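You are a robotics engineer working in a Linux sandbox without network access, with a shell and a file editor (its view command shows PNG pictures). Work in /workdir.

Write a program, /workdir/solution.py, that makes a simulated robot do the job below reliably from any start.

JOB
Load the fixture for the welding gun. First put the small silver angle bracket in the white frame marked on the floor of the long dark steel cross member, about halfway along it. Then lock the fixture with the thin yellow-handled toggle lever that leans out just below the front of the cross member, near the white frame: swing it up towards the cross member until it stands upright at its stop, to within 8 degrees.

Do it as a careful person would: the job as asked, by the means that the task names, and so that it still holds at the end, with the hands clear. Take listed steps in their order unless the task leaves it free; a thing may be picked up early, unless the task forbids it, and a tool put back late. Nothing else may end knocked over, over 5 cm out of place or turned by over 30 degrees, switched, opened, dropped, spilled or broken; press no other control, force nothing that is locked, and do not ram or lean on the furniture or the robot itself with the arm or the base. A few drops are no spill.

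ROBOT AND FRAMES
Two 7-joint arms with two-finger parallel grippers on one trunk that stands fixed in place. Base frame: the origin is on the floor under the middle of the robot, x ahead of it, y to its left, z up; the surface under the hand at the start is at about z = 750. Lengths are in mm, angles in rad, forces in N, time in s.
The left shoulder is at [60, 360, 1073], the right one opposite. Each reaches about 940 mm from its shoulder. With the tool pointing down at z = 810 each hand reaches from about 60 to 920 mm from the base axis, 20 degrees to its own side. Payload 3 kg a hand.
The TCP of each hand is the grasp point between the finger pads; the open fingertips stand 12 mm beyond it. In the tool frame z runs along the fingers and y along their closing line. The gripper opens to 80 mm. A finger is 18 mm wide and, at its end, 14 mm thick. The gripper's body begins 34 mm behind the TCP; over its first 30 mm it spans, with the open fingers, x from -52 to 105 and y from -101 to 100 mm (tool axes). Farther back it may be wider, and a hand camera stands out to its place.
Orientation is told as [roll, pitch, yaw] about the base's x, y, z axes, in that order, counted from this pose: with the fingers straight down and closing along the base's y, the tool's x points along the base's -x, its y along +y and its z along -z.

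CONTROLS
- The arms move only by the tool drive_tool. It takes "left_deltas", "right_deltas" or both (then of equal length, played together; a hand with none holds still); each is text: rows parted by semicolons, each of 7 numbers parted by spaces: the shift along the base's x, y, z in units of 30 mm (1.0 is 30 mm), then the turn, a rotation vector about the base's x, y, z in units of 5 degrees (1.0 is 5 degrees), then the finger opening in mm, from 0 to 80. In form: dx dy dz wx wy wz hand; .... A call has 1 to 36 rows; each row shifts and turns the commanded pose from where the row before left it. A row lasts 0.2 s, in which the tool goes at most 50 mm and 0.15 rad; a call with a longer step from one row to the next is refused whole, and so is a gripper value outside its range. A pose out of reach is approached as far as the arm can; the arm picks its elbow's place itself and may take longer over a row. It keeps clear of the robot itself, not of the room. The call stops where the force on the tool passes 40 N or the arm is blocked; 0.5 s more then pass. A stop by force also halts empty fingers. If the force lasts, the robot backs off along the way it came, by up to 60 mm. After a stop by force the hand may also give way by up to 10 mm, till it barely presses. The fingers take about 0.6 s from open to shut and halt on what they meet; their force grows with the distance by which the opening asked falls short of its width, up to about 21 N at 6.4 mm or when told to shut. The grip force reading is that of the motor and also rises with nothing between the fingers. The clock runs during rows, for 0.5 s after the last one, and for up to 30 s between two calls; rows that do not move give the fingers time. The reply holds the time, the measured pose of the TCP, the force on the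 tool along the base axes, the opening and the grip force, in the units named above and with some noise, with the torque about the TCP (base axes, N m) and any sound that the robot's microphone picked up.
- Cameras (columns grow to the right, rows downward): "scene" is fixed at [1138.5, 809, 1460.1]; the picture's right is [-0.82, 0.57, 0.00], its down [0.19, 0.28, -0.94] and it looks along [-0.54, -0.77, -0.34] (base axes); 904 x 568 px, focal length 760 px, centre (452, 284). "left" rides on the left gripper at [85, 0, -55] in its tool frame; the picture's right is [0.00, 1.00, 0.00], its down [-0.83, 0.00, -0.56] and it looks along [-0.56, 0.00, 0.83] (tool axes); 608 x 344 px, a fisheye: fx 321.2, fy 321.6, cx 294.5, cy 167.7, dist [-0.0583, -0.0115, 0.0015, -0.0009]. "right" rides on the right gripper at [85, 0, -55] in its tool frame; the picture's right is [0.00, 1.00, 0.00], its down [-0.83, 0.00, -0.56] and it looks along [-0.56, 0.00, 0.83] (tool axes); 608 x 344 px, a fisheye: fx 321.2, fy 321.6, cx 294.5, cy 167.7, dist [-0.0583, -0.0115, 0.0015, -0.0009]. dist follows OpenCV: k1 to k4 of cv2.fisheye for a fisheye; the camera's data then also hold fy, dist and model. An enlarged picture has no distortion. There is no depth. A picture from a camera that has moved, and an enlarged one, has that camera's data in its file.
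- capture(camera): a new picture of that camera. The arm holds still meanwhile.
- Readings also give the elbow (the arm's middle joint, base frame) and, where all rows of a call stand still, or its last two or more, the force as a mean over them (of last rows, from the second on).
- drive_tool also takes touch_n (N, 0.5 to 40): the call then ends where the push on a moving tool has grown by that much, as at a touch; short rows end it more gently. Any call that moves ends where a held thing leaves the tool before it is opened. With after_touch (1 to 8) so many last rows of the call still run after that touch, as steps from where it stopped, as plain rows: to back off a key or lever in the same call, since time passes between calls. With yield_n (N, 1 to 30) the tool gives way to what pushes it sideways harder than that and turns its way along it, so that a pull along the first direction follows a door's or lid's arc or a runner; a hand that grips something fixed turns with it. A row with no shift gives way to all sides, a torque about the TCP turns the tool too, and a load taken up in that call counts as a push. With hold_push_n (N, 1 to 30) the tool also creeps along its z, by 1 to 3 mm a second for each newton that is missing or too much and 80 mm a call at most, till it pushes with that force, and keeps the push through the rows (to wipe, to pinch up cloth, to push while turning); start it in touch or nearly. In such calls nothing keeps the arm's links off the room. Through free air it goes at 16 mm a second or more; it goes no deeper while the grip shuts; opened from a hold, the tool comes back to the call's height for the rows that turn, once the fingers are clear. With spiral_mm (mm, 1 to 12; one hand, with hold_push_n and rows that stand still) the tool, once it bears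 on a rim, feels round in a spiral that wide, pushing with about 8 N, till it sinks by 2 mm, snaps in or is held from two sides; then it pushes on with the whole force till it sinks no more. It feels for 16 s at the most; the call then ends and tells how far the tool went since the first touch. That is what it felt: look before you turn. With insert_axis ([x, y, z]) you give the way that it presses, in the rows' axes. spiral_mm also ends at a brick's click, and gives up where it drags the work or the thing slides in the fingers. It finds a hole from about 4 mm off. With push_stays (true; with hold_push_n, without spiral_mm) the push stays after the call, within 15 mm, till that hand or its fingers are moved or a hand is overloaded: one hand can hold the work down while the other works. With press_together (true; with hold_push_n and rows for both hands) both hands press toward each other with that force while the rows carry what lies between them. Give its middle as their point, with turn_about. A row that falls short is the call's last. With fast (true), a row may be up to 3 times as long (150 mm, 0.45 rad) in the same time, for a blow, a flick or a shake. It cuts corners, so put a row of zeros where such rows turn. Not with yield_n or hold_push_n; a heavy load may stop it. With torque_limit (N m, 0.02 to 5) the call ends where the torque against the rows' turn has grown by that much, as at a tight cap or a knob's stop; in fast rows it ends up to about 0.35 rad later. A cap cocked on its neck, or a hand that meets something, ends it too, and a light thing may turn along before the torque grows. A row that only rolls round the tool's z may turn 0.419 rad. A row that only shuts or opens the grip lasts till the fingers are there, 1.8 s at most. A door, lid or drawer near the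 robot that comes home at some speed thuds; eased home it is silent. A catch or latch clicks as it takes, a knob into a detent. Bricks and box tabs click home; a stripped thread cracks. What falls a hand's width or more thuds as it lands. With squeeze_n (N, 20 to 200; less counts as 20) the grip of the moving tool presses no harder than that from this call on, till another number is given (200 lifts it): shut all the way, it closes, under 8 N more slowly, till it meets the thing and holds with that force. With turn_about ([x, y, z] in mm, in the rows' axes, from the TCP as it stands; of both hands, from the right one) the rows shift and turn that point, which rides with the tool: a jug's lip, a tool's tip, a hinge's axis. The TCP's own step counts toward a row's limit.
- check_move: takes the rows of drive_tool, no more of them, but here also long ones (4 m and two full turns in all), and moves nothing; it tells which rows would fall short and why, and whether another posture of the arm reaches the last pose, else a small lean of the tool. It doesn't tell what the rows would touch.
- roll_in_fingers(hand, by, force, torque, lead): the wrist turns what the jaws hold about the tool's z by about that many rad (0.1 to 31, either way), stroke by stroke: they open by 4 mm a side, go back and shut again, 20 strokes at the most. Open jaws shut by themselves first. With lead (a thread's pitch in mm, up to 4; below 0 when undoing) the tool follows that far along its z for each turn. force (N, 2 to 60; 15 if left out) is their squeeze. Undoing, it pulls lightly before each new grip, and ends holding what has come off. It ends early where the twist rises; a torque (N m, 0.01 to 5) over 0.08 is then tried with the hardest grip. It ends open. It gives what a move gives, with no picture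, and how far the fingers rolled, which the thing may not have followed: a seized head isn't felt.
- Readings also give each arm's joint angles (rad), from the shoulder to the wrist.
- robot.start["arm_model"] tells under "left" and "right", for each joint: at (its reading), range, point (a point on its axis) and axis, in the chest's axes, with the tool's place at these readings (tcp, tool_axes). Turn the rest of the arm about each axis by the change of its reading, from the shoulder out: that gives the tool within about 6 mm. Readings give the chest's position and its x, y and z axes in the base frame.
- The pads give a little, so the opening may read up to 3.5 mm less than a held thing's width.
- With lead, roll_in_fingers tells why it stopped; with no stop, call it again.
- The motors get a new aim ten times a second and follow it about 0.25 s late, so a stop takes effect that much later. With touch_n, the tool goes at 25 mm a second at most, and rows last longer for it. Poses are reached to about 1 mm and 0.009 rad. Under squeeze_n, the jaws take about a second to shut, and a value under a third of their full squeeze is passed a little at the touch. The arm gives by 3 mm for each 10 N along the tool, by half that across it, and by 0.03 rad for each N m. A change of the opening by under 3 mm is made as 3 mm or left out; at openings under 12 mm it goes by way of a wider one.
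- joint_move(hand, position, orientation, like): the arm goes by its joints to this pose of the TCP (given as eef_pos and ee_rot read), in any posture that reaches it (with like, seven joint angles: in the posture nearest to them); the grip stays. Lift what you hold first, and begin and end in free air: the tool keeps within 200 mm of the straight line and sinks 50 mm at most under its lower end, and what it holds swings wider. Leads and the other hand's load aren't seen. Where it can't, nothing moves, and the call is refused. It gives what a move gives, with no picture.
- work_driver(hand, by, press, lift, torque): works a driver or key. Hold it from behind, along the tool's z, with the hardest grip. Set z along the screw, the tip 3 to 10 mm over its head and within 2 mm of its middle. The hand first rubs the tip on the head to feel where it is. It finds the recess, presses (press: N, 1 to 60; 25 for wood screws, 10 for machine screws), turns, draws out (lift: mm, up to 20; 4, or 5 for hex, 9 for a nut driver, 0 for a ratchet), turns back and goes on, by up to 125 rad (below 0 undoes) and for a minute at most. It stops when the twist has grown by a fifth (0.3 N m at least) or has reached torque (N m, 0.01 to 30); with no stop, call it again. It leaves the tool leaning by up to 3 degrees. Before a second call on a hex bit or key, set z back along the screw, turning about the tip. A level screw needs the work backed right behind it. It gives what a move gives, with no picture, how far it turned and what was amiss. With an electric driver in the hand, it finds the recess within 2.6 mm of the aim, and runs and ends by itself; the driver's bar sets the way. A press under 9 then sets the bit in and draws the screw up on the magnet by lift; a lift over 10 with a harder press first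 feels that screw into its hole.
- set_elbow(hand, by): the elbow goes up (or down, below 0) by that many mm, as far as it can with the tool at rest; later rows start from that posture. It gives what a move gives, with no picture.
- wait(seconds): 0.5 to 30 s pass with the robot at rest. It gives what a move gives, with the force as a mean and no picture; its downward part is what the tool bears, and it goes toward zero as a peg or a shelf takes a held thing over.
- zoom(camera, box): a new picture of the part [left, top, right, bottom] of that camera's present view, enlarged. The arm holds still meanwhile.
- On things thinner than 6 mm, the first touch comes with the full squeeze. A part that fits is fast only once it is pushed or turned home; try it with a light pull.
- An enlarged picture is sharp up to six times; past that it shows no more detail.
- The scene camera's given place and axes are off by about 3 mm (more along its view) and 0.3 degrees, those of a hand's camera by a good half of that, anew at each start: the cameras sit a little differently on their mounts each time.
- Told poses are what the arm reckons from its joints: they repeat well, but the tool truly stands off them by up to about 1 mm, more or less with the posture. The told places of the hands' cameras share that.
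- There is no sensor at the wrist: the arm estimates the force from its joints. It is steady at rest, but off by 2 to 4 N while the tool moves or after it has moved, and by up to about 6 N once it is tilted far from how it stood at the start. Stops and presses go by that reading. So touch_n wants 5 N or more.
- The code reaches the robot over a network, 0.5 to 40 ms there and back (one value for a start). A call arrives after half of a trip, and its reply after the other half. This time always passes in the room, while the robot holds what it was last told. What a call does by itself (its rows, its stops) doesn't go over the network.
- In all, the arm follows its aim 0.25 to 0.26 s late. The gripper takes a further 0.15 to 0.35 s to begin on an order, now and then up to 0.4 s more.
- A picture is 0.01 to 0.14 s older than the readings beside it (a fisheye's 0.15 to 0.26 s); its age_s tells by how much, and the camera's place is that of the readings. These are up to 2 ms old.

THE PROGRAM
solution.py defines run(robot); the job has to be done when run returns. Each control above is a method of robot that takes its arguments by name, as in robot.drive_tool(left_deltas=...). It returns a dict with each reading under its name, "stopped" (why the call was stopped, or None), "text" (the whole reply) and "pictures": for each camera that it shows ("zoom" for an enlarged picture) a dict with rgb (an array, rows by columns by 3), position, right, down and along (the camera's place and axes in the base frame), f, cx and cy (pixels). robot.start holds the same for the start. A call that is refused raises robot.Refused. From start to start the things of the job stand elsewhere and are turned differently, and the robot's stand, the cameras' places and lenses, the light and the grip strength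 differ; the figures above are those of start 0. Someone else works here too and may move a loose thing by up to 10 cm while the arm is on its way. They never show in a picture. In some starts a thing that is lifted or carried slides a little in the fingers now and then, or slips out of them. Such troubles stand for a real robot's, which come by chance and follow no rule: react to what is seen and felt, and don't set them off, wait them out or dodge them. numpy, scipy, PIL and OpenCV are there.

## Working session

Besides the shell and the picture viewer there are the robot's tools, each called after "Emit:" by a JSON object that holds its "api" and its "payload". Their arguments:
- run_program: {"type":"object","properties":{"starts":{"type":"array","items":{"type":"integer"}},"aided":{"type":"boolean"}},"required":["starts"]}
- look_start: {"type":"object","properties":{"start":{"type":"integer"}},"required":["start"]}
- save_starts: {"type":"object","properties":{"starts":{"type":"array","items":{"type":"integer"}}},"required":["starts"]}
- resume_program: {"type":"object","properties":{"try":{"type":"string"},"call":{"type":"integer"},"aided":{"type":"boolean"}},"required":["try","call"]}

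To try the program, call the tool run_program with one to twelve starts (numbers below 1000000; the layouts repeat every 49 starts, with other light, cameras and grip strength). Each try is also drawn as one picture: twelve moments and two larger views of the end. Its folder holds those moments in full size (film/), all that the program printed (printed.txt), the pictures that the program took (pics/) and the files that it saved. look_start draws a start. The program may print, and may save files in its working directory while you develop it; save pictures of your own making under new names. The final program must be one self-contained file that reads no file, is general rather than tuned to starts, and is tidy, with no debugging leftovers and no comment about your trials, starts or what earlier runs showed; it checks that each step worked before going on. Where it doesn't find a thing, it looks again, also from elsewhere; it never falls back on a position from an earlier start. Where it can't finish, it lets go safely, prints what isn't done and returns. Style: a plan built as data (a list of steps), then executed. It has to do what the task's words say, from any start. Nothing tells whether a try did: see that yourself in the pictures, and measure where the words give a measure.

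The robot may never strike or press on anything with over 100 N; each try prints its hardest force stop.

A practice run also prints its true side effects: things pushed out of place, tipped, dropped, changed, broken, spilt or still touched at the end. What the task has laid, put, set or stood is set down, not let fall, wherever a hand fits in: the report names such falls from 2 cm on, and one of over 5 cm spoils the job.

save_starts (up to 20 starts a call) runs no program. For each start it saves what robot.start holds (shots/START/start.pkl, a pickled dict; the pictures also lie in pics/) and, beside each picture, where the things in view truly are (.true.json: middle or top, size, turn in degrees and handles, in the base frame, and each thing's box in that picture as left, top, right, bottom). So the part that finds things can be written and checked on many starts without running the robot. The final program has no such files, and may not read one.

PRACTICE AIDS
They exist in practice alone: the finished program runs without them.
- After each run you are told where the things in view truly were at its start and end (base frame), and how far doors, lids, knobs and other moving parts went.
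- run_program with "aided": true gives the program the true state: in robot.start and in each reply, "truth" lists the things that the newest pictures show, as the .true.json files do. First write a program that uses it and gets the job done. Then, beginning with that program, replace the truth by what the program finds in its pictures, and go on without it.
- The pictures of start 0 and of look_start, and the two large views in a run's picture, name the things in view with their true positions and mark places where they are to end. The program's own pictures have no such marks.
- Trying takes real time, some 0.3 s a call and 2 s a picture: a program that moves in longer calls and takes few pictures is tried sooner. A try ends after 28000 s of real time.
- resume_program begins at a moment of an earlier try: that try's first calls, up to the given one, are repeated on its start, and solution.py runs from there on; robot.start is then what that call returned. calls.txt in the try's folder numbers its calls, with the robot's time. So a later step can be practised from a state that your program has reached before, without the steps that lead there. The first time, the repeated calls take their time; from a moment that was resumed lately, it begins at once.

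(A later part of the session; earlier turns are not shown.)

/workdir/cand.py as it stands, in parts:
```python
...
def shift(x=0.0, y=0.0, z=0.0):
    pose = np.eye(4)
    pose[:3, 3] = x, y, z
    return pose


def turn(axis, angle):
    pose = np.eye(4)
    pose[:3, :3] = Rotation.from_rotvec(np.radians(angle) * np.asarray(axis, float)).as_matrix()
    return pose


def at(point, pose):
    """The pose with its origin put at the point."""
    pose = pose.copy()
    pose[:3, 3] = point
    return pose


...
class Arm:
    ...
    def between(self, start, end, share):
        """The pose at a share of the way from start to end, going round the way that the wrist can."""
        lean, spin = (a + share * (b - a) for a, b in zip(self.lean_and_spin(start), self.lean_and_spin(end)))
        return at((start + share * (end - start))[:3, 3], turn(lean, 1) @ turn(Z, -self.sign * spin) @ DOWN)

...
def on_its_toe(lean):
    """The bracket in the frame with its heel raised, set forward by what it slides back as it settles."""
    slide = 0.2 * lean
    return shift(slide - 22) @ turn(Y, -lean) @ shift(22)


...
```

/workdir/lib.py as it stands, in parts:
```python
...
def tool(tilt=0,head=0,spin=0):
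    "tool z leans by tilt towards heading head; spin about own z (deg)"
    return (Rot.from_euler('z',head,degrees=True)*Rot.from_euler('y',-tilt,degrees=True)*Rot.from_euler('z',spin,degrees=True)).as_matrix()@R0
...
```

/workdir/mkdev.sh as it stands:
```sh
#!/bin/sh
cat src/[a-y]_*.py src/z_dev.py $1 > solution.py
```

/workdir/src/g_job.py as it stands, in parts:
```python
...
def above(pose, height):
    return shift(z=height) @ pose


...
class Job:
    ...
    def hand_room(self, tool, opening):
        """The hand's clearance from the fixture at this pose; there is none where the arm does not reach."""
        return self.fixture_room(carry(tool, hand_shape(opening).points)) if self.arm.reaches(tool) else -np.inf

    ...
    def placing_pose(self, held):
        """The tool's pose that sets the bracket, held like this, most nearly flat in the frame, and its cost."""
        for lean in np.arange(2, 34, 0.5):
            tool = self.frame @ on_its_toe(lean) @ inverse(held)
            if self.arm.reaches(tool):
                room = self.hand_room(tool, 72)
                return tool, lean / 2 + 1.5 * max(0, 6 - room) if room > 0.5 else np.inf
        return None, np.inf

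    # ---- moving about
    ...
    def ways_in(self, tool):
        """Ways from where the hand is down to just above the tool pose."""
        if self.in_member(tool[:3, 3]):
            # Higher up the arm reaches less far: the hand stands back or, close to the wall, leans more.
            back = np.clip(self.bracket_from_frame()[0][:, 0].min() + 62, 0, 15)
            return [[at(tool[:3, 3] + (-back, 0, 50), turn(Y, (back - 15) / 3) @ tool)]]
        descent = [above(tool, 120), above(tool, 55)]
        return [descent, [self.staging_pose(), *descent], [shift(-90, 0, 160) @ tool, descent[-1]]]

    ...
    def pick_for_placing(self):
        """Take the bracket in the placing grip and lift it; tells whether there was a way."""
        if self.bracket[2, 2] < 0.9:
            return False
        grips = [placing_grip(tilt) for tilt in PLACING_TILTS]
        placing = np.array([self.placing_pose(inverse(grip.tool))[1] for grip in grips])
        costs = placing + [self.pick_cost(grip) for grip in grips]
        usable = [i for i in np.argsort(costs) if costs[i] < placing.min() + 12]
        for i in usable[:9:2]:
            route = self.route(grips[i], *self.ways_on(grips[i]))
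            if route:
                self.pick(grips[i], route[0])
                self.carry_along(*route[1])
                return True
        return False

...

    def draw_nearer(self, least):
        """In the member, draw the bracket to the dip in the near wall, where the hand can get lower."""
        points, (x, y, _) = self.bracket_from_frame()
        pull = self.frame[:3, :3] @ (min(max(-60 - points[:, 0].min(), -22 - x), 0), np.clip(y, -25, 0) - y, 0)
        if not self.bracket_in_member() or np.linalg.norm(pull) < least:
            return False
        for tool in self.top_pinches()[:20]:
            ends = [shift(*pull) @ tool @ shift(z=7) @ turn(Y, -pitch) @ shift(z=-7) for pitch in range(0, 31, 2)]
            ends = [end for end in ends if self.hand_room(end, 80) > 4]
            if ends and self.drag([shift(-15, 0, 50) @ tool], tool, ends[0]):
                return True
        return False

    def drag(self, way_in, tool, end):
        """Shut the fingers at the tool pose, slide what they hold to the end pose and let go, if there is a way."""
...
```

```bash
cd /workdir && python - <<'EOF'
import re
p='src/g_job.py'; s=open(p).read()
old='''                room = self.hand_room(tool, 72)
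                return tool, lean / 2 + 1.5 * max(0, 6 - room) if room > 0.5 else np.inf
'''
new='''                room = self.hand_room(tool, 72)
                lift = max(0, 1 - room)
                return above(tool, lift), lean / 2 + 1.5 * max(0, 6 - room) + 3 * lift if lift < 8 else np.inf
'''
assert old in s; s=s.replace(old,new)
old='at(tool[:3, 3] + (-back, 0, 50), turn(Y, (back - 15) / 3) @ tool)'
new='at(tool[:3, 3] + (-back, 0, 40), turn(Y, (back - 15) / 3) @ tool)'
assert old in s; s=s.replace(old,new)
old='''            ends = [end for end in ends if self.hand_room(end, 80) > 4]
            if ends and self.drag([shift(-15, 0, 50) @ tool], tool, ends[0]):
                return True
'''
new='''            needs = np.linspace(min(self.hand_room(tool, 80), 4), 4, 5)[1:]
            for end in ends:
                rooms = [self.hand_room(self.arm.between(tool, end, share), 80) for share in (0.25, 0.5, 0.75, 1)]
                if np.all(rooms >= needs) and self.drag([shift(-15, 0, 50) @ tool], tool, end):
                    return True
'''
assert old in s; s=s.replace(old,new)
open(p,'w').write(s)
p='src/f_grips.py'; s=open(p).read()
s=s.replace('slide = 0.2 * lean','slide = 0.7 + 0.22 * lean')
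open(p,'w').write(s)
EOF
cat cand.py | head -60; cat m4.py; sed -n 1,200p src/d_table.py
```

```text
"""Load the welding fixture: set the angle bracket in the white frame, then lock the toggle lever.

Lengths are in mm and angles in degrees. A pose is a 4 x 4 matrix in the base frame.
"""
from collections import deque, namedtuple
from functools import lru_cache, partial
from itertools import product

import cv2
import numpy as np
from scipy.spatial.transform import Rotation

# ---------------------------------------------------------------- geometry

X, Y, Z = np.eye(3)
EDGE_SPACING = 2.5


def shift(x=0.0, y=0.0, z=0.0):
    pose = np.eye(4)
    pose[:3, 3] = x, y, z
    return pose


def turn(axis, angle):
    pose = np.eye(4)
    pose[:3, :3] = Rotation.from_rotvec(np.radians(angle) * np.asarray(axis, float)).as_matrix()
    return pose


def at(point, pose):
    """The pose with its origin put at the point."""
    pose = pose.copy()
    pose[:3, 3] = point
    return pose


def carry(pose, points):
    return np.asarray(points, float) @ pose[:3, :3].T + pose[:3, 3]


def inverse(pose):
    return np.linalg.inv(pose)


def heading(pose):
    return np.degrees(np.arctan2(-pose[0, 1], pose[1, 1]))


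def gap(a, b):
    """Distance and angle between two poses."""
    angle = Rotation.from_matrix(a[:3, :3] @ b[:3, :3].T).magnitude()
    return np.linalg.norm(a[:3, 3] - b[:3, 3]), np.degrees(angle)


def unit(v):
    return v / (np.linalg.norm(v, axis=-1, keepdims=True) + 1e-9)


class Shape:
import pickle, sys, types, time, numpy as np
from multiprocessing import Pool
exec(open('cand.py').read())
start = pickle.load(open('shots/0/start.pkl', 'rb'))
job = Job(types.SimpleNamespace(start=start)); job.arm = job.arms['left']
job.table = types.SimpleNamespace(height=lambda p: np.full(len(p), 750.0))
job.drag = lambda way, tool, end: True
job.frame = shift(971, float(sys.argv[1]), 1042)
def put(rest, yaw, near):
    p = lying(turn(Z, yaw) @ rest, (0, 0, 0)); return job.frame @ shift(near - carry(p, BRACKET.corners)[:, 0].min(), -5) @ p
def cell(a):
    i, yaw, near = a; job.bracket = put(RESTING[i], yaw, near)
    n = sum(np.isfinite(job.pick_cost(g)) for g in all_grips() if releases_for(g))
    return '%d%s' % (min(n, 9), 'r' if job.draw_nearer(0) else '.')
yaws = range(-180, 180, 20)
with Pool(8) as P:
  for near in (-62, -45, -25):
    print('near', near, list(yaws))
    for i, name in ((0, 'foot'), (1, 'back'), (2, 'side'), (4, 'tent')):
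        print('  %-5s' % name, ' '.join(P.map(cell, [(i, y, near) for y in yaws])))


def grow(mask, cells):
    disc = cv2.getStructuringElement(cv2.MORPH_ELLIPSE, (2 * cells + 1,) * 2)
    return cv2.dilate(mask.astype(np.uint8), disc) > 0


def hues(image, blur):
    """The shares of red, green and blue in each pixel."""
    image = cv2.GaussianBlur(image.astype(np.float32), (0, 0), blur)
    return cv2.split(image / (image.sum(2, keepdims=True) + 20))


def grey_only(view, point):
    """Heed only the edges in and round patches of grey, for things at about this point."""
    red, green, blue = hues(view.rgb, 2.0)
    coloured = (np.abs(red - green) > 0.09) | (np.abs(green - blue) > 0.07)
    scale = view.pixels_per_mm(point)
    view.heeded = grow(~grow(coloured, round(1.5 * scale)), round(14 * scale))
    return view


def yellow_only(view):
    red, green, blue = cv2.split(view.rgb.astype(np.float32))
    yellow = (np.minimum(red, 1.25 * green) - blue) / (red + green + blue + 30)
    view.rgb = view.rgb * np.clip((yellow - 0.17) / 0.1, 0, 1)[..., None]
    return view


def lying(attitude, spot):
    """The bracket in this attitude with its middle over the spot and its lowest point level with it."""
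    pose = at((0, 0, 0), attitude)
    middle, lowest = carry(pose, BRACKET_MIDDLE), carry(pose, BRACKET.corners)[:, 2].min()
    return at((spot[0] - middle[0], spot[1] - middle[1], spot[2] - lowest), pose)


def tell_legs_apart(fit, views, floor):
    """The better of the fit and its look-alike, rated view by view, as views disagree a little.

    A pose that reaches well below the floor is a mirror image, and counts for nothing.
    """
    fits = []
    for pose in (fit.pose, refine(BRACKET, fit.pose @ LEGS_SWAPPED, views, 2.0).pose):
        _, shares, scores = zip(*(refine(BRACKET, pose, [view], 1.5, SHIFTING) for view in views))
        sunk = carry(pose, BRACKET.corners)[:, 2].min() < floor - 20
        fits.append(Fit(pose, 0.0, 0.0) if sunk else Fit(pose, np.mean(shares), np.mean(scores)))
    return best_of(fits)


def find_resting(views, spot, extent=(24, 24)):
    """The bracket near the spot, lying on any of its sides."""
    poses = [lying(turn(Z, yaw) @ rest, spot) for rest in RESTING for yaw in range(0, 360, 10)]
    return tell_legs_apart(search(BRACKET, poses, views, extent), views, spot[2])


def find_leaning(views, spot):
    """The bracket near the spot in any attitude, as when it is propped up on something."""
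    tilts = np.degrees(np.arccos(np.linspace(-0.8, 0.995, 130)))
    leans = [turn(Y, tilt) @ turn(Z, 137.508 * i) for i, tilt in enumerate(tilts)]
    poses = [lying(turn(Z, yaw) @ lean, spot) for lean in leans for yaw in range(0, 360, 18)]
    return tell_legs_apart(search(BRACKET, poses, views, (16, 16), 4.0, keep=60), views, spot[2])


class TableMap:
    """The table seen from above in square cells, sorted by colour."""

    CELL, CORNER, CELLS = 2.0, np.array([140.0, -640.0]), (270, 640)
    MAP_Z = TABLE_Z + 14

    def __init__(self, view):
        self.view = view
        self.places = self.CORNER + self.CELL * np.dstack(np.indices(self.CELLS))
        points = np.dstack([self.places, np.full(self.CELLS, self.MAP_Z)])
        self.seen = ~grow(~view.sees(points.reshape(-1, 3)).reshape(self.CELLS), 8)
        red, green, blue = hues(view.sample(view.rgb, view.project(points)), 0.6)
        cast = np.median((green - blue)[self.seen])
        warmth = green - blue - cast
        self.blue = self.seen & (warmth < -0.05) & (red < green)
        self.warm = self.seen & (warmth > 0.03)
        self.grey = self.seen & (np.abs(red - green - cast / 2) < 0.06) & (np.abs(warmth) < 0.03)
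        self.trays = np.zeros(self.CELLS, np.uint8)
        for outline in cv2.findContours(grow(self.blue, 1).astype(np.uint8), cv2.RETR_EXTERNAL,
                                        cv2.CHAIN_APPROX_SIMPLE)[0]:
            if cv2.contourArea(outline) * self.CELL ** 2 > 8000:
                cv2.fillConvexPoly(self.trays, cv2.convexHull(outline), 1)
        self.trays = self.trays > 0
        self.heights = np.zeros(self.CELLS)

    def cells(self, points):
        index = np.round((points[..., :2] - self.CORNER) / self.CELL).astype(int)
        return np.clip(index, 0, np.array(self.CELLS) - 1)

    def grey_spots(self, first, count=4):
        """Where the bracket may be: patches of grey in a tray, or grey that the first map lacks."""
        fixed = grow(first.grey & ~first.trays | ~first.seen & ~self.trays, 4)
        amount = cv2.GaussianBlur(self.grey.astype(np.float32), (0, 0), 7)
        bulk = cv2.blur(self.grey.astype(np.float32), (61, 61)) > 0.45
        fresh = cv2.GaussianBlur((self.grey & ~fixed).astype(np.float32), (0, 0), 7)
        weight = np.where(grow(bulk, 10), 0.2 * fresh, fresh + 0.1 * amount)
        for _ in range(count):
            place = self.places.reshape(-1, 2)[weight.argmax()]
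            weight[np.linalg.norm(self.places - place, axis=2) < 40] = 0
            yield np.append(place, TABLE_Z + 1.5)

    def measure_heights(self, bracket):
        """Estimate how high everything but the bracket stands; things count as a bit higher than wide."""
        rays = carry(bracket, BRACKET.corners) - self.view.eye
        shadow = self.view.eye + rays * (self.MAP_Z - self.view.eye[2]) / rays[:, 2:]
        own = np.zeros(self.CELLS, np.uint8)
        cv2.fillConvexPoly(own, cv2.convexHull(self.cells(shadow)[:, ::-1].astype(np.int32)), 1)
        things = (self.grey & ~grow(self.trays, 2) | grow(self.warm, 2)) & ~grow(own, 3)
        radii = cv2.distanceTransform(things.astype(np.uint8), cv2.DIST_L2, 3) * self.CELL
        count, labels = cv2.connectedComponents(things.astype(np.uint8))
        self.heights = np.where(self.trays, np.where(grow(~self.trays, 3), 18.0, 3.0), 0.0)
        for label in range(1, count):
            thing = labels == label
            if thing.sum() * self.CELL ** 2 > 300 or self.warm[thing].sum() > 3:
                self.heights[grow(thing, 1)] = np.clip(2.4 * radii[thing].max(), 24, 110)

    def height(self, points):
        cells = self.cells(points)
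        return TABLE_Z + self.heights[cells[..., 0], cells[..., 1]]

    def free_spots(self, near, count=2):
        """Places on the bare table with room round them, not far from the given one."""
        bare = self.seen & (self.heights == 0) & (self.places[..., 0] < 630)
        room = cv2.distanceTransform(bare.astype(np.uint8), cv2.DIST_L2, 5) * self.CELL
        merit = np.minimum(room, 100) - 0.15 * np.linalg.norm(self.places - near, axis=2)
        for _ in range(count):
            place = self.places.reshape(-1, 2)[merit.argmax()]
            merit[np.linalg.norm(self.places - place, axis=2) < 50] = -np.inf
            yield np.append(place, TABLE_Z)
```

```bash
cd /workdir && python - <<'EOF'
p='src/g_job.py'; s=open(p).read()
old=s[s.index("            needs = np.linspace(min(self.hand_room(tool, 80), 4), 4, 5)[1:]"):s.index("        return False\n\n    def drag(self")]
new='''            ends = [end for end in ends if self.clears_wall(tool, end)]
            if ends and self.drag([shift(-15, 0, 50) @ tool], tool, ends[0]):
                return True
'''
s=s.replace(old,new)
old='''    def draw_nearer(self, least):
'''
new='''    def clears_wall(self, start, end, margin=4):
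        """Whether the open hand keeps the margin from start to end, or gains it steadily if it starts with less."""
        shares = np.linspace(0, 1, 5)
        rooms = np.array([self.hand_room(self.arm.between(start, end, share), 80) for share in shares])
        return np.all(rooms[1:] > margin - max(0, margin - rooms[0]) * (1 - shares[1:]))

    def draw_nearer(self, least):
'''
s=s.replace(old,new)
open(p,'w').write(s)
EOF
cat src/[a-y]_*.py > cand.py; cat m2.py; cat m3.py | head -40; time python m4.py 220
```

```text
import pickle, sys, types, time, numpy as np
exec(open('cand.py').read())
start = pickle.load(open('shots/0/start.pkl', 'rb'))
job = Job(types.SimpleNamespace(start=start)); job.arm = job.arms['left']
job.table = types.SimpleNamespace(height=lambda p: np.full(len(p), 750.0))
got = []
job.drag = lambda way, tool, end: got.append((tool, end)) or True
def rel(t):
    p = inverse(job.frame) @ t; return '(%.0f,%.0f t%.0f)' % (p[0, 3], p[2, 3], np.degrees(np.arctan2(p[0, 2], -p[2, 2])))
for fy in (220, 170):
    job.frame = shift(971, fy, 1042); print('fy', fy)
    for dx in (-44, -38, -34, -30, -25, -20, -10, -5, 0, 5, 10, 15):
        job.bracket = job.frame @ shift(dx); t0 = time.time(); got.clear()
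        fine = [(t, round(float(job.placing_pose(inverse(placing_grip(t).tool))[1]), 1)) for t in PLACING_TILTS if np.isfinite(job.pick_cost(placing_grip(t)))]
        job.draw_nearer(8)
        print(dx, 'fine', [f[0] for f in fine], min([f[1] for f in fine], default=None), 'rake', [rel(t) for t in got[0]] if got else None, '%.1fs' % (time.time() - t0))
import pickle, sys, types, time, json, numpy as np
exec(open('cand.py').read())
for n in range(49):
    d = json.load(open(f'shots/{n}/pics/000_scene.true.json')); d = d if isinstance(d, list) else d.get('things', d)
    f = [t for t in d if 'frame' in t['name']][0]; f = f.get('top') or f.get('centre')
    if abs(f[1]) > 200 and n: continue
    start = pickle.load(open(f'shots/{n}/start.pkl', 'rb'))
    job = Job(types.SimpleNamespace(start=start)); job.arm = job.arms['left' if f[1] > 0 else 'right']; job.frame = shift(*f)
    print(n, f, job.arm.shoulder.round(0), [(t, round(float(job.placing_pose(inverse(placing_grip(t).tool))[1]), 1)) for t in range(46, 29, -2)])
near -62 [-180, -160, -140, -120, -100, -80, -60, -40, -20, 0, 20, 40, 60, 80, 100, 120, 140, 160]
  foot  0r 0r 0r 0r 0r 0r 0r 0r 1r 2r 0r 0r 0r 0r 0r 0r 0r 0r
  back  2r 0r 0r 0r 0r 0r 0r 0r 0r 0r 0r 0r 0r 0r 0r 0r 0r 0r
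  side  0r 0r 1r 6r 8r 8r 0r 0r 0r 0r 0r 0r 0r 0r 0r 0r 0r 0r
  tent  0r 0r 0r 0r 0r 0r 0r 0r 1r 0r 0r 0r 0r 0r 0r 0r 0r 0r
near -45 [-180, -160, -140, -120, -100, -80, -60, -40, -20, 0, 20, 40, 60, 80, 100, 120, 140, 160]
  foot  6r 3r 0r 0r 2r 0r 0r 0r 0r 0r 0r 0r 0r 0r 0r 0r 0r 3r
  back  0r 0r 0r 0r 0r 0r 0r 0r 3r 4r 3r 0r 0r 0r 0r 0r 0r 0r
  side  0r 0r 0r 4r 5r 5r 0r 0r 0r 0r 0r 0r 0r 0r 0r 0r 0r 0r
  tent  0r 0r 0r 0. 0r 0r 0. 0r 0r 0r 0r 0r 0. 0r 0r 0. 0r 0r
near -25 [-180, -160, -140, -120, -100, -80, -60, -40, -20, 0, 20, 40, 60, 80, 100, 120, 140, 160]
  foot  2r 0r 0r 0r 0r 0r 0r 0r 0r 0r 0r 0r 0r 0r 0r 0r 0r 1r
  back  0r 0r 0r 0r 0r 0r 0r 0r 1r 2r 0r 0r 0r 0r 0r 0r 0r 0r
  side  0r 0r 0r 2r 2r 2r 0r 0r 0r 0r 0r 0r 0r 0r 0r 0r 0r 0r
  tent  0r 0r 0r 0r 0r 0r 0r 0r 0r 0r 0r 0r 0r 0r 0r 0r 0r 0r
real	7m19.804s
user	10m15.624s
sys	0m1.606s
```

```bash
cd /workdir && nproc && time python m2.py; time python m3.py
```

```text
2
fy 220
-44 fine [46, 45, 44, 43, 42, 41, 40, 39, 38, 37, 36] 5.8 rake None 0.1s
-38 fine [46, 45, 44, 43, 42, 41, 40, 39, 38] 5.8 rake None 0.0s
-34 fine [45, 44, 43, 42, 41, 40] 5.8 rake None 0.1s
-30 fine [45, 44, 43, 42, 41] 5.8 rake ['(-16,37 t40)', '(-24,37 t40)'] 3.9s
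-25 fine [45, 44, 43] 5.8 rake ['(-9,41 t44)', '(-22,41 t44)'] 3.0s
-20 fine [] None rake ['(-4,43 t46)', '(-22,43 t46)'] 2.2s
-10 fine [] None rake ['(8,43 t52)', '(-19,44 t40)'] 1.1s
-5 fine [] None rake ['(13,45 t56)', '(-19,47 t42)'] 1.0s
0 fine [] None rake ['(14,45 t58)', '(-22,47 t38)'] 0.9s
5 fine [] None rake ['(19,51 t64)', '(-23,53 t44)'] 1.0s
10 fine [] None rake None 1.6s
15 fine [] None rake None 1.4s
fy 170
-44 fine [46, 45, 44, 43, 42, 41, 40] 17.5 rake None 0.1s
-38 fine [46, 45, 44, 43, 42] 23.8 rake None 0.0s
-34 fine [45, 44] 25.6 rake None 0.0s
-30 fine [] None rake ['(-14,43 t46)', '(-22,43 t46)'] 3.2s
-25 fine [] None rake ['(-9,45 t48)', '(-22,45 t48)'] 2.2s
-20 fine [] None rake ['(-6,47 t50)', '(-24,47 t50)'] 1.4s
-10 fine [] None rake ['(8,51 t62)', '(-19,53 t46)'] 2.1s
-5 fine [] None rake None 0.8s
0 fine [] None rake None 1.5s
5 fine [] None rake None 1.3s
10 fine [] None rake None 0.8s
15 fine [] None rake None 0.6s
0 [970.0, 220.0, 1043.0] [  60.  360. 1073.] [(46, 4.8), (44, 5.5), (42, 6.2), (40, 7.0), (38, 7.8), (36, 8.5), (34, 9.2), (32, 10.0), (30, 10.8)]
23 [970.0, 170.0, 1043.0] [  60.  360. 1073.] [(46, 31.8), (44, 23.2), (42, 17.1), (40, 16.5), (38, 15.1), (36, 14.7), (34, 13.4), (32, 13.2), (30, 13.2)]
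25 [970.0, -180.0, 1043.0] [  60. -360. 1073.] [(46, 19.3), (44, 16.2), (42, 14.2), (40, 13.7), (38, 12.2), (36, 10.8), (34, 11.2), (32, 12.0), (30, 12.8)]
37 [970.0, 170.0, 1043.0] [  60.  360. 1073.] [(46, 31.8), (44, 23.2), (42, 16.1), (40, 16.5), (38, 14.1), (36, 14.7), (34, 13.4), (32, 13.2), (30, 13.2)]
43 [970.0, 170.0, 1043.0] [  60.  360. 1073.] [(46, 31.8), (44, 23.2), (42, 17.1), (40, 16.5), (38, 15.1), (36, 14.7), (34, 13.4), (32, 13.2), (30, 13.2)]
real	0m32.390s
user	0m21.838s
sys	0m0.123s

real	0m1.538s
user	0m1.158s
sys	0m0.154s
```

```bash
cd /workdir && sed -i 's/^SEED, N, RANGE = .*/SEED, N, RANGE = 2, 3, (0.5, 1.8)/' p9.py && ./mkdev.sh p9.py
```

```text
(no output)
```

Emit:
{"api": "run_program", "payload": {"starts": [0,1967,3166], "aided": true}}

```text
start 0: the program ran to its end; ended at 521 s after 204 calls; force stops 0; side effects: none; picture: runs/051_start0/film.png
truly, at the start (base frame, mm): reinforcing bracket middle [320.0, -85.0, 775.0], turned -90.0 degrees; white frame in the cross member top [970.0, 220.0, 1043.0], turned -90.0 degrees; yellow toggle lever middle [779.0, 116.0, 992.0], turned to 60.0 degrees (shut 0.0, open 60.0)
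truly, at the end (base frame, mm): reinforcing bracket middle [979.0, 212.0, 1065.0], turned -88.0 degrees; white frame in the cross member top [970.0, 220.0, 1043.0], turned -90.0 degrees; yellow toggle lever middle [779.0, 116.0, 992.0], turned to 60.0 degrees (shut 0.0, open 60.0)
truly, parts that move: yellow toggle lever turns from 0 (shut) to 60 (open) degrees: 60 at the start, 60 to 60 on the way, 60 at the end; green weld button slides from 0 (shut) to 4 (open) mm: -0 at the start, -0 to -0 on the way, -0 at the end; white jaw button slides from 0 (shut) to 4 (open) mm: -0 at the start, -0 to -0 on the way, -0 at the end; inner left clamp arm turns from -3 (shut) to 100 (open) degrees: -0.4 at the start, -0.4 to -0.4 on the way, -0.4 at the end; clamp switch turns from 0 (shut) to 60 (open) degrees: 0 at the start, 0 to 0 on the way, 0 at the end; blue reset button slides from 0 (shut) to 4 (open) mm: -0 at the start, -0 to -0 on the way, -0 at the end; weld switch turns from 0 (shut) to 60 (open) degrees: 0 at the start, 0 to 0 on the way, 0 at the end; zero count button slides from 0 (shut) to 4 (open) mm: -0 at the start, -0 to -0 on the way, -0 at the end

start 1967: the program ran to its end; ended at 830 s after 464 calls; force stops 0; side effects: none; picture: runs/051_start1967/film.png
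truly, at the start (base frame, mm): reinforcing bracket middle [251.0, 300.0, 775.0], turned -90.0 degrees; white frame in the cross member top [970.0, 420.0, 1043.0], turned -90.0 degrees; yellow toggle lever middle [779.0, 316.0, 992.0], turned to 60.0 degrees (shut 0.0, open 60.0)
truly, at the end (base frame, mm): reinforcing bracket middle [971.0, 419.0, 1065.0], turned -90.0 degrees; white frame in the cross member top [970.0, 420.0, 1043.0], turned -90.0 degrees; yellow toggle lever middle [779.0, 316.0, 992.0], turned to 60.0 degrees (shut 0.0, open 60.0); steel cross member middle [970.0, 400.0, 1070.0], turned -90.0 degrees; white jaw button middle [1107.0, 478.0, 1295.0], slid to -0.0 (shut 0.0, open 4.0); green weld button middle [1096.0, 501.0, 1295.0], slid to -0.0 (shut 0.0, open 4.0); upper electrode arm middle [1237.0, 381.0, 1172.0], turned to 0.0 degrees (shut -11.0, open 4.0); inner left clamp arm middle [1043.0, 706.0, 1121.0], turned to -0.4 degrees (shut -3.0, open 100.0); inner right clamp arm middle [1042.0, 97.0, 1120.0], turned to -0.4 degrees (shut -3.0, open 100.0); outer left clamp arm middle [1034.0, 860.0, 1113.0], turned to -0.4 degrees (shut -3.0, open 100.0)
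truly, parts that move: yellow toggle lever turns from 0 (shut) to 60 (open) degrees: 60 at the start, 60 to 60 on the way, 60 at the end; inner right clamp arm turns from -3 (shut) to 100 (open) degrees: -0.4 at the start, -0.4 to -0.4 on the way, -0.4 at the end; white jaw button slides from 0 (shut) to 4 (open) mm: -0 at the start, -0 to -0 on the way, -0 at the end; green weld button slides from 0 (shut) to 4 (open) mm: -0 at the start, -0 to -0 on the way, -0 at the end; clamp switch turns from 0 (shut) to 60 (open) degrees: 0 at the start, 0 to 0 on the way, 0 at the end; blue reset button slides from 0 (shut) to 4 (open) mm: -0 at the start, -0 to -0 on the way, -0 at the end; weld switch turns from 0 (shut) to 60 (open) degrees: 0 at the start, 0 to 0 on the way, 0 at the end; zero count button slides from 0 (shut) to 4 (open) mm: -0 at the start, -0 to -0 on the way, -0 at the end

start 3166: the program ran to its end; ended at 507 s after 195 calls; force stops 0; side effects: reinforcing bracket was let fall 2 cm into its place; picture: runs/051_start3166/film.png
truly, at the start (base frame, mm): reinforcing bracket middle [320.0, 11.0, 775.0], turned -90.0 degrees; white frame in the cross member top [970.0, 220.0, 1043.0], turned -90.0 degrees; yellow toggle lever middle [779.0, 116.0, 992.0], turned to 60.0 degrees (shut 0.0, open 60.0)
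truly, at the end (base frame, mm): reinforcing bracket middle [1006.0, 186.0, 1065.0], turned -13.0 degrees; white frame in the cross member top [970.0, 220.0, 1043.0], turned -90.0 degrees; yellow toggle lever middle [779.0, 116.0, 992.0], turned to 60.0 degrees (shut 0.0, open 60.0)
truly, parts that move: yellow toggle lever turns from 0 (shut) to 60 (open) degrees: 60 at the start, 60 to 60 on the way, 60 at the end; inner left clamp arm turns from -3 (shut) to 100 (open) degrees: -0.4 at the start, -0.4 to -0.4 on the way, -0.4 at the end; clamp switch turns from 0 (shut) to 60 (open) degrees: 0 at the start, 0 to 0 on the way, 0 at the end; blue reset button slides from 0 (shut) to 4 (open) mm: -0 at the start, -0 to -0 on the way, -0 at the end; upper electrode arm turns from -11 (shut) to 4 (open) degrees: 0 at the start, 0 to 0 on the way, 0 at the end; inner right clamp arm turns from -3 (shut) to 100 (open) degrees: -0.4 at the start, -0.4 to -0.4 on the way, -0.4 at the end; outer left clamp arm turns from -3 (shut) to 100 (open) degrees: -0.4 at the start, -0.4 to -0.4 on the way, -0.4 at the end
```

```bash
cd /workdir && for d in runs/051_*; do echo == $d; grep -E '##|== |dragged|let go|stop' $d/log.txt | grep -v ' ok ' | cut -c1-190 | head -60; grep '##' $d/log.txt | cut -c1-250; done
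```

```text
== runs/051_start0
 136.1    dragged [985.0, 217.0, 1092.0] lean[0.0, -58.0] spin180 -> [950.0, 217.0, 1093.0] lean[0.0, -42.0] spin180 now [936.0, 217.0, 1143.0] lean[-0.0, -42.0] spin180
 187.0 ## take out True []
 207.1 == check_bracket the bracket stands on the frame's line  last fit [965.1, 217.9, 1066.5] t0.0 y-90.1 0.65 | true [965.0, 219.0, 1065.0] t0 y-90.0 [0.1, 0.8, 0.1, 1.0, -0.5, 0.4, -2.6]
 273.0    dragged [982.0, 218.0, 1090.0] lean[0.0, -56.0] spin180 -> [950.0, 218.0, 1091.0] lean[0.0, -38.0] spin180 now [934.0, 217.0, 1142.0] lean[0.0, -38.0] spin180
 333.1 let go [983.0, 220.0, 1087.0] lean[0.0, -56.0] spin181 aim [983.3, 219.5, 1089.8]
 379.0   stop: stopped in row 2 (left hand): the held thing left the tool; the commanded pose is now the 
 386.0    dragged [986.0, 219.0, 1091.0] lean[0.0, -58.0] spin180 -> [948.0, 218.0, 1092.0] lean[0.0, -40.0] spin180 now [932.0, 218.0, 1142.0] lean[-0.0, -40.0] spin180
 391.4 == fetch_bracket the hand cannot get at the bracket  last fit [981.1, 210.0, 1062.6] t90.6 y91.7 0.46 | true [979.0, 212.0, 1065.0] t0 y-88.0 [-0.1, 0.6, 0.2, 1.3, -0.6, 0.4, -2.6] (1
 437.6 == fetch_bracket the hand cannot get at the bracket  last fit [981.3, 210.2, 1062.6] t90.5 y91.9 0.46 | true [979.0, 212.0, 1065.0] t0 y-88.0 [-0.0, 0.6, 0.2, 1.3, -0.5, 0.3, -2.7] (5
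 485.1 == fetch_bracket the hand cannot get at the bracket  last fit [981.1, 210.0, 1062.4] t90.7 y91.7 0.47 | true [979.0, 212.0, 1065.0] t0 y-88.0 [-0.0, 0.6, 0.2, 1.3, -0.5, 0.3, -2.7] (5
 520.9 ## take out False ['nd cannot get at the bracket', 'nd cannot get at the bracket', 'nd cannot get at the bracket']
  87.3 ## 0 u 1.54 [968.0, 219.0, 1065.0] t0 y-91.0 ok 5s [] [968.0, 219.0, 1065.0] t0 y-91.0
 187.0 ## take out True []
 335.0 ## 1 u 1.17 [965.0, 219.0, 1065.0] t0 y-90.0 ok 133s ["t stands on the frame's line"] [971.0, 220.0, 1065.0] t0 y-89.0
 520.9 ## take out False ['nd cannot get at the bracket', 'nd cannot get at the bracket', 'nd cannot get at the bracket']
== runs/051_start1967
  68.5 == fetch_bracket the bracket is not where it was  last fit [252.5, 298.8, 768.9] t15.8 y-89.3 0.11 | true [269.0, 379.0, 775.0] t0 y-82.0 [1.1, -0.5, -1.2, 3.0, -0.6, 0.8, -2.5] (181s
 117.5 == fetch_bracket the bracket is not where it was  last fit [264.3, 382.8, 783.9] t18.8 y-91.9 0.48 | true [269.0, 379.0, 775.0] t0 y-82.0 [0.6, 0.1, -0.7, 3.0, 0.1, 0.5, -3.2] (155s r
 187.0   stop: stopped in row 10 (left hand): the force on the tool changed by as much as was asked; the 
 189.3 let go [373.0, 64.0, 786.0] lean[-0.0, 10.0] spin-0 aim [373.0, 64.0, 784.5]
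 234.3   stop: stopped in row 6 (left hand): the held thing left the tool; the commanded pose is now the 
 236.2 == fetch_bracket the bracket slipped in or out of the fingers  last fit [350.2, 63.6, 772.7] t0.5 y-90.4 0.68 | true [350.0, 64.0, 772.0] t0 y-90.0 [-0.8, -0.9, 1.9, 2.8, -0.1, -0.3, 
 313.3 == check_bracket the bracket stands on the frame's line  last fit [965.5, 419.2, 1067.1] t0.0 y-90.5 0.56 | true [966.0, 420.0, 1065.0] t0 y-90.0 [-0.0, 0.8, -0.1, 1.1, 0.3, 0.3, -3.4
 379.3    dragged [983.0, 420.0, 1084.0] lean[0.0, -50.0] spin180 -> [949.0, 419.0, 1085.0] lean[0.0, -36.0] spin180 now [933.0, 419.0, 1135.0] lean[0.0, -36.0] spin180
 439.4 let go [983.0, 419.0, 1088.0] lean[0.0, -49.0] spin180 aim [983.5, 419.5, 1090.3]
 490.1    dragged [987.0, 418.0, 1084.0] lean[0.0, -52.0] spin180 -> [949.0, 418.0, 1086.0] lean[0.0, -34.0] spin180 now [934.0, 418.0, 1135.0] lean[-0.0, -34.0] spin180
 538.6 ## take out True []
 560.5 == check_bracket the bracket does not sit in the frame  last fit [962.9, 419.2, 1067.1] t0.0 y-90.0 0.59 | true [963.0, 420.0, 1065.0] t0 y-90.0 [-0.0, 0.8, -0.1, 1.2, 0.3, 0.3, -3.4]
 631.1 let go [985.0, 419.0, 1087.0] lean[-0.0, -50.0] spin180 aim [984.7, 419.6, 1088.9]
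 684.6    dragged [987.0, 418.0, 1084.0] lean[0.0, -52.0] spin180 -> [950.0, 418.0, 1086.0] lean[0.0, -36.0] spin180 now [933.0, 418.0, 1136.0] lean[-0.0, -36.0] spin180
 729.9 ## take out True []
 751.1 == check_bracket the bracket does not sit in the frame  last fit [975.9, 424.9, 1067.1] t0.0 y-89.9 0.19 | true [947.0, 419.0, 1065.0] t0 y-90.0 [0.0, 0.8, -0.1, 1.1, 0.3, 0.3, -3.4] 
 827.9 let go [986.0, 420.0, 1084.0] lean[-0.0, -50.0] spin180 aim [986.0, 419.7, 1087.1]
 441.3 ## 0 u 1.47 [966.0, 420.0, 1065.0] t0 y-90.0 ok 134s ["t stands on the frame's line"] [970.0, 419.0, 1065.0] t0 y-90.0
 538.6 ## take out True []
 633.1 ## 1 u 1.06 [963.0, 420.0, 1065.0] t0 y-90.0 ok 78s ['et does not sit in the frame'] [970.0, 418.0, 1065.0] t0 y-90.0
 729.9 ## take out True []
 829.8 ## 2 u 0.74 [947.0, 419.0, 1065.0] t0 y-90.0 ok 84s ['et does not sit in the frame'] [971.0, 419.0, 1065.0] t0 y-90.0
== runs/051_start3166
 126.2   stop: stopped in row 1 (left hand): the held thing left the tool; the commanded pose is now the 
 132.9    dragged [984.0, 220.0, 1093.0] lean[0.0, -58.0] spin180 -> [948.0, 220.0, 1094.0] lean[0.0, -42.0] spin180 now [934.0, 220.0, 1146.0] lean[-0.0, -42.0] spin180
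 183.3 ## take out True []
 255.9    dragged [984.0, 220.0, 1092.0] lean[0.0, -58.0] spin180 -> [949.0, 220.0, 1094.0] lean[0.0, -40.0] spin180 now [935.0, 220.0, 1142.0] lean[-0.0, -40.0] spin180
 304.5   stop: stopped in row 4 (left hand): the held thing left the tool; the commanded pose is now the 
 306.4 == fetch_bracket the bracket slipped in or out of the fingers  last fit [918.9, 205.7, 1066.0] t0.1 y-92.8 0.77 | true [919.0, 206.0, 1065.0] t0 y-93.0 [0.1, 1.0, 0.2, 0.7, -0.5, 0.5,
 366.2   stop: stopped in row 3 (left hand): the held thing left the tool; the commanded pose is now the 
 370.8    dragged [983.0, 221.0, 1090.0] lean[0.0, -56.0] spin180 -> [948.0, 220.0, 1092.0] lean[0.0, -40.0] spin180 now [957.0, 220.0, 1140.0] lean[0.0, -51.0] spin180
 376.3 == fetch_bracket the hand cannot get at the bracket  last fit [1007.6, 185.7, 1065.3] t90.3 y166.8 0.41 | true [1006.0, 186.0, 1065.0] t0 y-13.0 [-0.0, 0.6, 0.2, 1.3, -0.5, 0.3, -2.7]
 421.7 == fetch_bracket the hand cannot get at the bracket  last fit [1007.4, 185.9, 1065.5] t90.3 y166.8 0.41 | true [1006.0, 186.0, 1065.0] t0 y-13.0 [-0.0, 0.6, 0.2, 1.3, -0.5, 0.3, -2.7]
 469.7 == fetch_bracket the hand cannot get at the bracket  last fit [1007.3, 185.8, 1066.3] t90.5 y166.9 0.41 | true [1006.0, 186.0, 1065.0] t0 y-13.0 [-0.0, 0.6, 0.2, 1.3, -0.5, 0.3, -2.7]
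 507.0 ## take out False ['slip', 'nd cannot get at the bracket', 'nd cannot get at the bracket', 'nd cannot get at the bracket']
  85.2 ## 0 u 1.74 [968.0, 220.0, 1065.0] t0 y-90.0 ok 5s [] [968.0, 220.0, 1065.0] t0 y-90.0
 183.3 ## take out True []
 203.6 ## 1 u 1.35 [969.0, 221.0, 1065.0] t0 y-91.0 ok 5s [] [969.0, 221.0, 1065.0] t0 y-91.0
 507.0 ## take out False ['slip', 'nd cannot get at the bracket', 'nd cannot get at the bracket', 'nd cannot get at the bracket']
```

```bash
cd /workdir && awk '$1>330 && $1<395' runs/051_start0/log.txt | cut -c1-220; echo; awk '$1>205 && $1<380' runs/051_start3166/log.txt | cut -c1-220; head -c 1500 runs/051_start0/calls.txt; grep -n -E "^ *1[4-6][0-9]\b" runs/051_start0/calls.txt | cut -c1-200 | head -40
```

```text
 333.1 let go [983.0, 220.0, 1087.0] lean[0.0, -56.0] spin181 aim [983.3, 219.5, 1089.8]
 335.0 == set_in_frame ok  [0.1, 1.0, 0.2, 0.8, -0.6, 0.4, -2.6] (32s real)
 335.0   search bracket 3 1 [971.2, 218.7, 1066.5] t0.0 y-89.5 0.61 90
 335.0 == check_bracket ok  [0.1, 1.0, 0.2, 0.8, -0.6, 0.4, -2.6] (3s real)
 335.0 ## 1 u 1.17 [965.0, 219.0, 1065.0] t0 y-90.0 ok 133s ["t stands on the frame's line"] [971.0, 220.0, 1065.0] t0 y-89.0
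 340.7   search bracket 180 2 [972.1, 218.6, 1064.8] t1.3 y-89.5 0.68 126
 340.7   legs [972.1, 218.6, 1064.8] t1.3 y-89.5 0.68 125
 340.7 found [972.1, 218.6, 1064.8] t1.3 y-89.5 | true [971.0, 220.0, 1065.0] t0 y-89.0
 379.0   stop: stopped in row 2 (left hand): the held thing left the tool; the commanded pose is now the 
 386.0    dragged [986.0, 219.0, 1091.0] lean[0.0, -58.0] spin180 -> [948.0, 218.0, 1092.0] lean[0.0, -40.0] spin180 now [932.0, 218.0, 1142.0] lean[-0.0, -40.0] spin180
 391.4   search bracket 180 2 [980.4, 210.5, 1064.3] t1.0 y-88.3 0.67 123
 391.4   legs [980.4, 210.5, 1064.3] t1.0 y-88.3 0.67 125
 391.4 found [980.4, 210.5, 1064.3] t1.0 y-88.3 | true [979.0, 212.0, 1065.0] t0 y-88.0
 391.4 slid False [914.0, 259.0, 1180.0] lean[0.0, -54.0] spin180
 391.4 == fetch_bracket the hand cannot get at the bracket  last fit [981.1, 210.0, 1062.6] t90.6 y91.7 0.46 | true [979.0, 212.0, 1065.0] t0 y-88.0 [-0.1, 0.6, 0.2, 1.3, -0.6, 0.4, -2.6] (165s real)

 209.2   search bracket 180 2 [968.6, 220.6, 1066.3] t0.8 y-90.8 0.67 122
 209.2   legs [968.6, 220.6, 1066.3] t0.8 y-90.8 0.68 126
 209.2 found [968.6, 220.6, 1066.3] t0.8 y-90.8 | true [969.0, 221.0, 1065.0] t0 y-91.0
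 255.9    dragged [984.0, 220.0, 1092.0] lean[0.0, -58.0] spin180 -> [949.0, 220.0, 1094.0] lean[0.0, -40.0] spin180 now [935.0, 220.0, 1142.0] lean[-0.0, -40.0] spin180
 261.4   search bracket 180 2 [919.1, 206.0, 1067.7] t1.1 y-92.7 0.63 91
 261.4   legs [919.1, 206.0, 1067.7] t1.1 y-92.7 0.63 92
 261.4 found [919.1, 206.0, 1067.7] t1.1 y-92.7 | true [919.0, 206.0, 1065.0] t0 y-93.0
 261.4 route [936.0, 205.0, 1084.0] lean[-2.0, -42.0] spin177 w 50 -> [971.0, 220.0, 1127.0] lean[0.0, -54.0] spin180 1 1 cost 2.4
 292.5   search bracket 1 1 [918.8, 205.6, 1065.2] t0.3 y-92.7 0.77 139
 292.5 track [918.8, 205.6, 1065.2] t0.3 y-92.7 0.77 | true [919.0, 206.0, 1065.0] t0 y-93.0
 297.6   search bracket 1 1 [918.9, 205.7, 1066.0] t0.1 y-92.8 0.77 143
 297.6 track [918.9, 205.7, 1066.0] t0.1 y-92.8 0.77 | true [919.0, 206.0, 1065.0] t0 y-93.0
 304.5   stop: stopped in row 4 (left hand): the held thing left the tool; the commanded pose is now the 
 304.5   move failed [971.0, 220.0, 1127.0] lean[0.0, -54.0] spin180 aim [971.0, 220.0, 1127.0] lean[0.0, -54.0] spin180 [0.073, 1.014, 0.182, 0.744, -0.513, 0.487, -2.705]
 306.4 == fetch_bracket the bracket slipped in or out of the fingers  last fit [918.9, 205.7, 1066.0] t0.1 y-92.8 0.77 | true [919.0, 206.0, 1065.0] t0 y-93.0 [0.1, 1.0, 0.2, 0.7, -0.5, 0.5, -2.7] (292s real)
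 316.3 == put_aside ok  [0.5, -0.7, 0.1, 2.4, -0.2, 1.1, -2.4] (16s real)
 325.3   search bracket 180 2 [969.7, 218.3, 1066.3] t1.1 y-81.7 0.65 114
 325.3   legs [969.7, 218.3, 1066.3] t1.1 y-81.7 0.65 115
 325.3 found [969.7, 218.3, 1066.3] t1.1 y-81.7 | true [970.0, 218.0, 1065.0] t0 y-82.0
 366.2   stop: stopped in row 3 (left hand): the held thing left the tool; the commanded pose is now the 
 370.8    dragged [983.0, 221.0, 1090.0] lean[0.0, -56.0] spin180 -> [948.0, 220.0, 1092.0] lean[0.0, -40.0] spin180 now [957.0, 220.0, 1140.0] lean[0.0, -51.0] spin180
 376.3   search bracket 180 2 [1007.0, 185.9, 1065.2] t0.4 y-13.1 0.62 98
 376.3   legs [1007.0, 185.9, 1065.2] t0.4 y-13.1 0.63 101
 376.3 found [1007.0, 185.9, 1065.2] t0.4 y-13.1 | true [1006.0, 186.0, 1065.0] t0 y-13.0
 376.3 slid False [912.0, 259.0, 1181.0] lean[-0.0, -54.0] spin180
 376.3 == fetch_bracket the hand cannot get at the bracket  last fit [1007.6, 185.7, 1065.3] t90.3 y166.8 0.41 | true [1006.0, 186.0, 1065.0] t0 y-13.0 [-0.0, 0.6, 0.2, 1.3, -0.5, 0.3, -2.7] (175s real)
1 2.8 s drive_tool
2 6.9 s joint_move
3 8.2 s drive_tool
4 11.2 s drive_tool
5 11.2 s zoom
6 15.6 s zoom
7 18.7 s drive_tool
8 21.0 s drive_tool
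9 22.6 s drive_tool
10 22.6 s check_move
11 23.9 s drive_tool
12 24.7 s joint_move
13 26.0 s drive_tool
14 26.0 s capture
15 26.5 s zoom
16 33.3 s drive_tool
17 33.3 s zoom
18 40.3 s check_move
19 40.4 s check_move
20 42.3 s drive_tool
21 44.9 s drive_tool
22 44.9 s zoom
23 46.8 s drive_tool
24 49.3 s drive_tool
25 50.7 s drive_tool
26 50.7 s zoom
27 52.4 s drive_tool
28 54.8 s drive_tool
29 56.7 s drive_tool
30 61.2 s drive_tool
31 61.2 s check_move
32 63.0 s drive_tool
33 66.3 s drive_tool
34 66.3 s zoom
35 67.0 s zoom
36 69.2 s drive_tool
37 71.5 s drive_tool
38 73.0 s drive_tool
39 74.6 s drive_tool
40 77.3 s drive_tool
41 77.3 s check_move
42 79.5 s drive_tool
43 80.7 s joint_move
44 82.0 s drive_tool
45 82.0 s capture
46 82.0 s check_move
47 84.2 s drive_tool
48 87.3 s drive_tool
49 87.3 s zoom
50 87.9 s capture
51 89.8 s drive_tool
52 89.8 s check_move
53 91.4 s drive_tool
54 91.4 s zoom
55 93.0 s drive_tool
56 93.0 s zoom
57 119.4 s check_move
58 121.7 s drive_tool
59 123.2 s drive_tool
60 126.4 s drive_tool
61 129.3 s drive_tool
62 131.6 s drive_tool
63 134.2 s drive_tool
64 136.1 s drive_tool
65 138.4 s drive_tool
66 138.4 s check_move
67 140.0 s drive_tool
68 140.0 s zoom
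69 141.5 s drive_tool
70 141.6 s zoom
71 170.9 s check_move
72 170.9 s check_move
73 172.9 s drive_tool
74 174.4 s drive_tool
75 174.4 s zoom
76 176.2 s 140:140 325.0 s drive_tool
141:141 325.0 s zoom
142:142 327.4 s drive_tool
143:143 327.4 s zoom
144:144 329.6 s drive_tool
145:145 330.8 s drive_tool
146:146 333.1 s drive_tool
147:147 335.0 s drive_tool
148:148 335.0 s zoom
149:149 335.6 s capture
150:150 337.5 s drive_tool
151:151 337.6 s check_move
152:152 339.1 s drive_tool
153:153 339.1 s zoom
154:154 340.7 s drive_tool
155:155 340.7 s zoom
156:156 370.7 s check_move
157:157 373.1 s drive_tool
158:158 374.6 s drive_tool
159:159 378.0 s drive_tool
160:160 379.0 s drive_tool
161:161 381.5 s drive_tool
162:162 384.1 s drive_tool
163:163 386.0 s drive_tool
164:164 388.3 s drive_tool
165:165 388.3 s check_move
166:166 389.9 s drive_tool
167:167 389.9 s zoom
168:168 391.4 s drive_tool
169:169 391.5 s zoom
```

```bash
cd /workdir && grep -h -E "carry_to_frame ok" runs/051_*/log.txt | cut -c1-90; grep -h -B1 -A3 "dragged" runs/051_start3166/log.txt | cut -c1-170 | head -12; grep -n -E "1[12][0-9]\.[0-9] s" runs/051_start3166/calls.txt
```

```text
  66.3 == carry_to_frame ok [ 970.8  218.2 1044.5] y0.0 0.84 [0.2, 0.6, -0.1, 1.2, -0.3, 0
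 187.0 == carry_to_frame ok [ 970.8  218.2 1044.5] y0.0 0.74 [0.1, 1.0, 0.2, 0.8, -0.5, 0.
 321.9 == carry_to_frame ok [ 970.8  218.2 1044.5] y0.0 0.75 [0.1, 1.0, 0.2, 0.7, -0.5, 0.
 290.5 == carry_to_frame ok [ 970.4  419.1 1045.1] y0.0 0.81 [-0.0, 0.6, -0.1, 1.3, 0.3, 0
 428.5 == carry_to_frame ok [ 970.4  419.1 1045.1] y0.0 0.69 [-0.1, 1.0, -0.0, 0.8, 0.1, 0
 538.6 == carry_to_frame ok [ 970.4  419.1 1045.1] y0.0 0.71 [-0.1, 1.0, -0.0, 0.8, 0.1, 0
 620.5 == carry_to_frame ok [ 970.4  419.1 1045.1] y0.0 0.41 [-0.0, 1.0, -0.1, 0.8, 0.2, 0
 729.9 == carry_to_frame ok [ 970.4  419.1 1045.1] y0.0 0.68 [-0.0, 1.0, -0.0, 0.8, 0.1, 0
 817.1 == carry_to_frame ok [ 970.4  419.1 1045.1] y0.0 0.63 [-0.0, 1.0, -0.1, 0.8, 0.2, 0
  64.2 == carry_to_frame ok [ 969.4  219.9 1045.8] y0.1 0.83 [0.2, 0.6, -0.0, 1.2, -0.3, 0
 183.3 == carry_to_frame ok [ 969.4  219.9 1045.8] y0.1 0.70 [0.1, 1.0, 0.2, 0.8, -0.5, 0.
 126.2   stop: stopped in row 1 (left hand): the held thing left the tool; the commanded pose is now the 
 132.9    dragged [984.0, 220.0, 1093.0] lean[0.0, -58.0] spin180 -> [948.0, 220.0, 1094.0] lean[0.0, -42.0] spin180 now [934.0, 220.0, 1146.0] lean[-0.0, -42.0] spin180
 138.2   search bracket 180 2 [922.9, 200.4, 1066.7] t0.8 y-90.6 0.64 96
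 138.2   legs [922.9, 200.4, 1066.7] t0.8 y-90.6 0.64 96
 138.2 found [922.9, 200.4, 1066.7] t0.8 y-90.6 | true [923.0, 201.0, 1065.0] t0 y-91.0
--
 209.2 found [968.6, 220.6, 1066.3] t0.8 y-90.8 | true [969.0, 221.0, 1065.0] t0 y-91.0
 255.9    dragged [984.0, 220.0, 1092.0] lean[0.0, -58.0] spin180 -> [949.0, 220.0, 1094.0] lean[0.0, -40.0] spin180 now [935.0, 220.0, 1142.0] lean[-0.0, -40.0] spin180
 261.4   search bracket 180 2 [919.1, 206.0, 1067.7] t1.1 y-92.7 0.63 91
 261.4   legs [919.1, 206.0, 1067.7] t1.1 y-92.7 0.63 92
 261.4 found [919.1, 206.0, 1067.7] t1.1 y-92.7 | true [919.0, 206.0, 1065.0] t0 y-93.0
--
57:57 116.6 s check_move
58:58 118.9 s drive_tool
59:59 120.4 s drive_tool
60:60 123.8 s drive_tool
61:61 126.2 s drive_tool
62:62 128.5 s drive_tool
```

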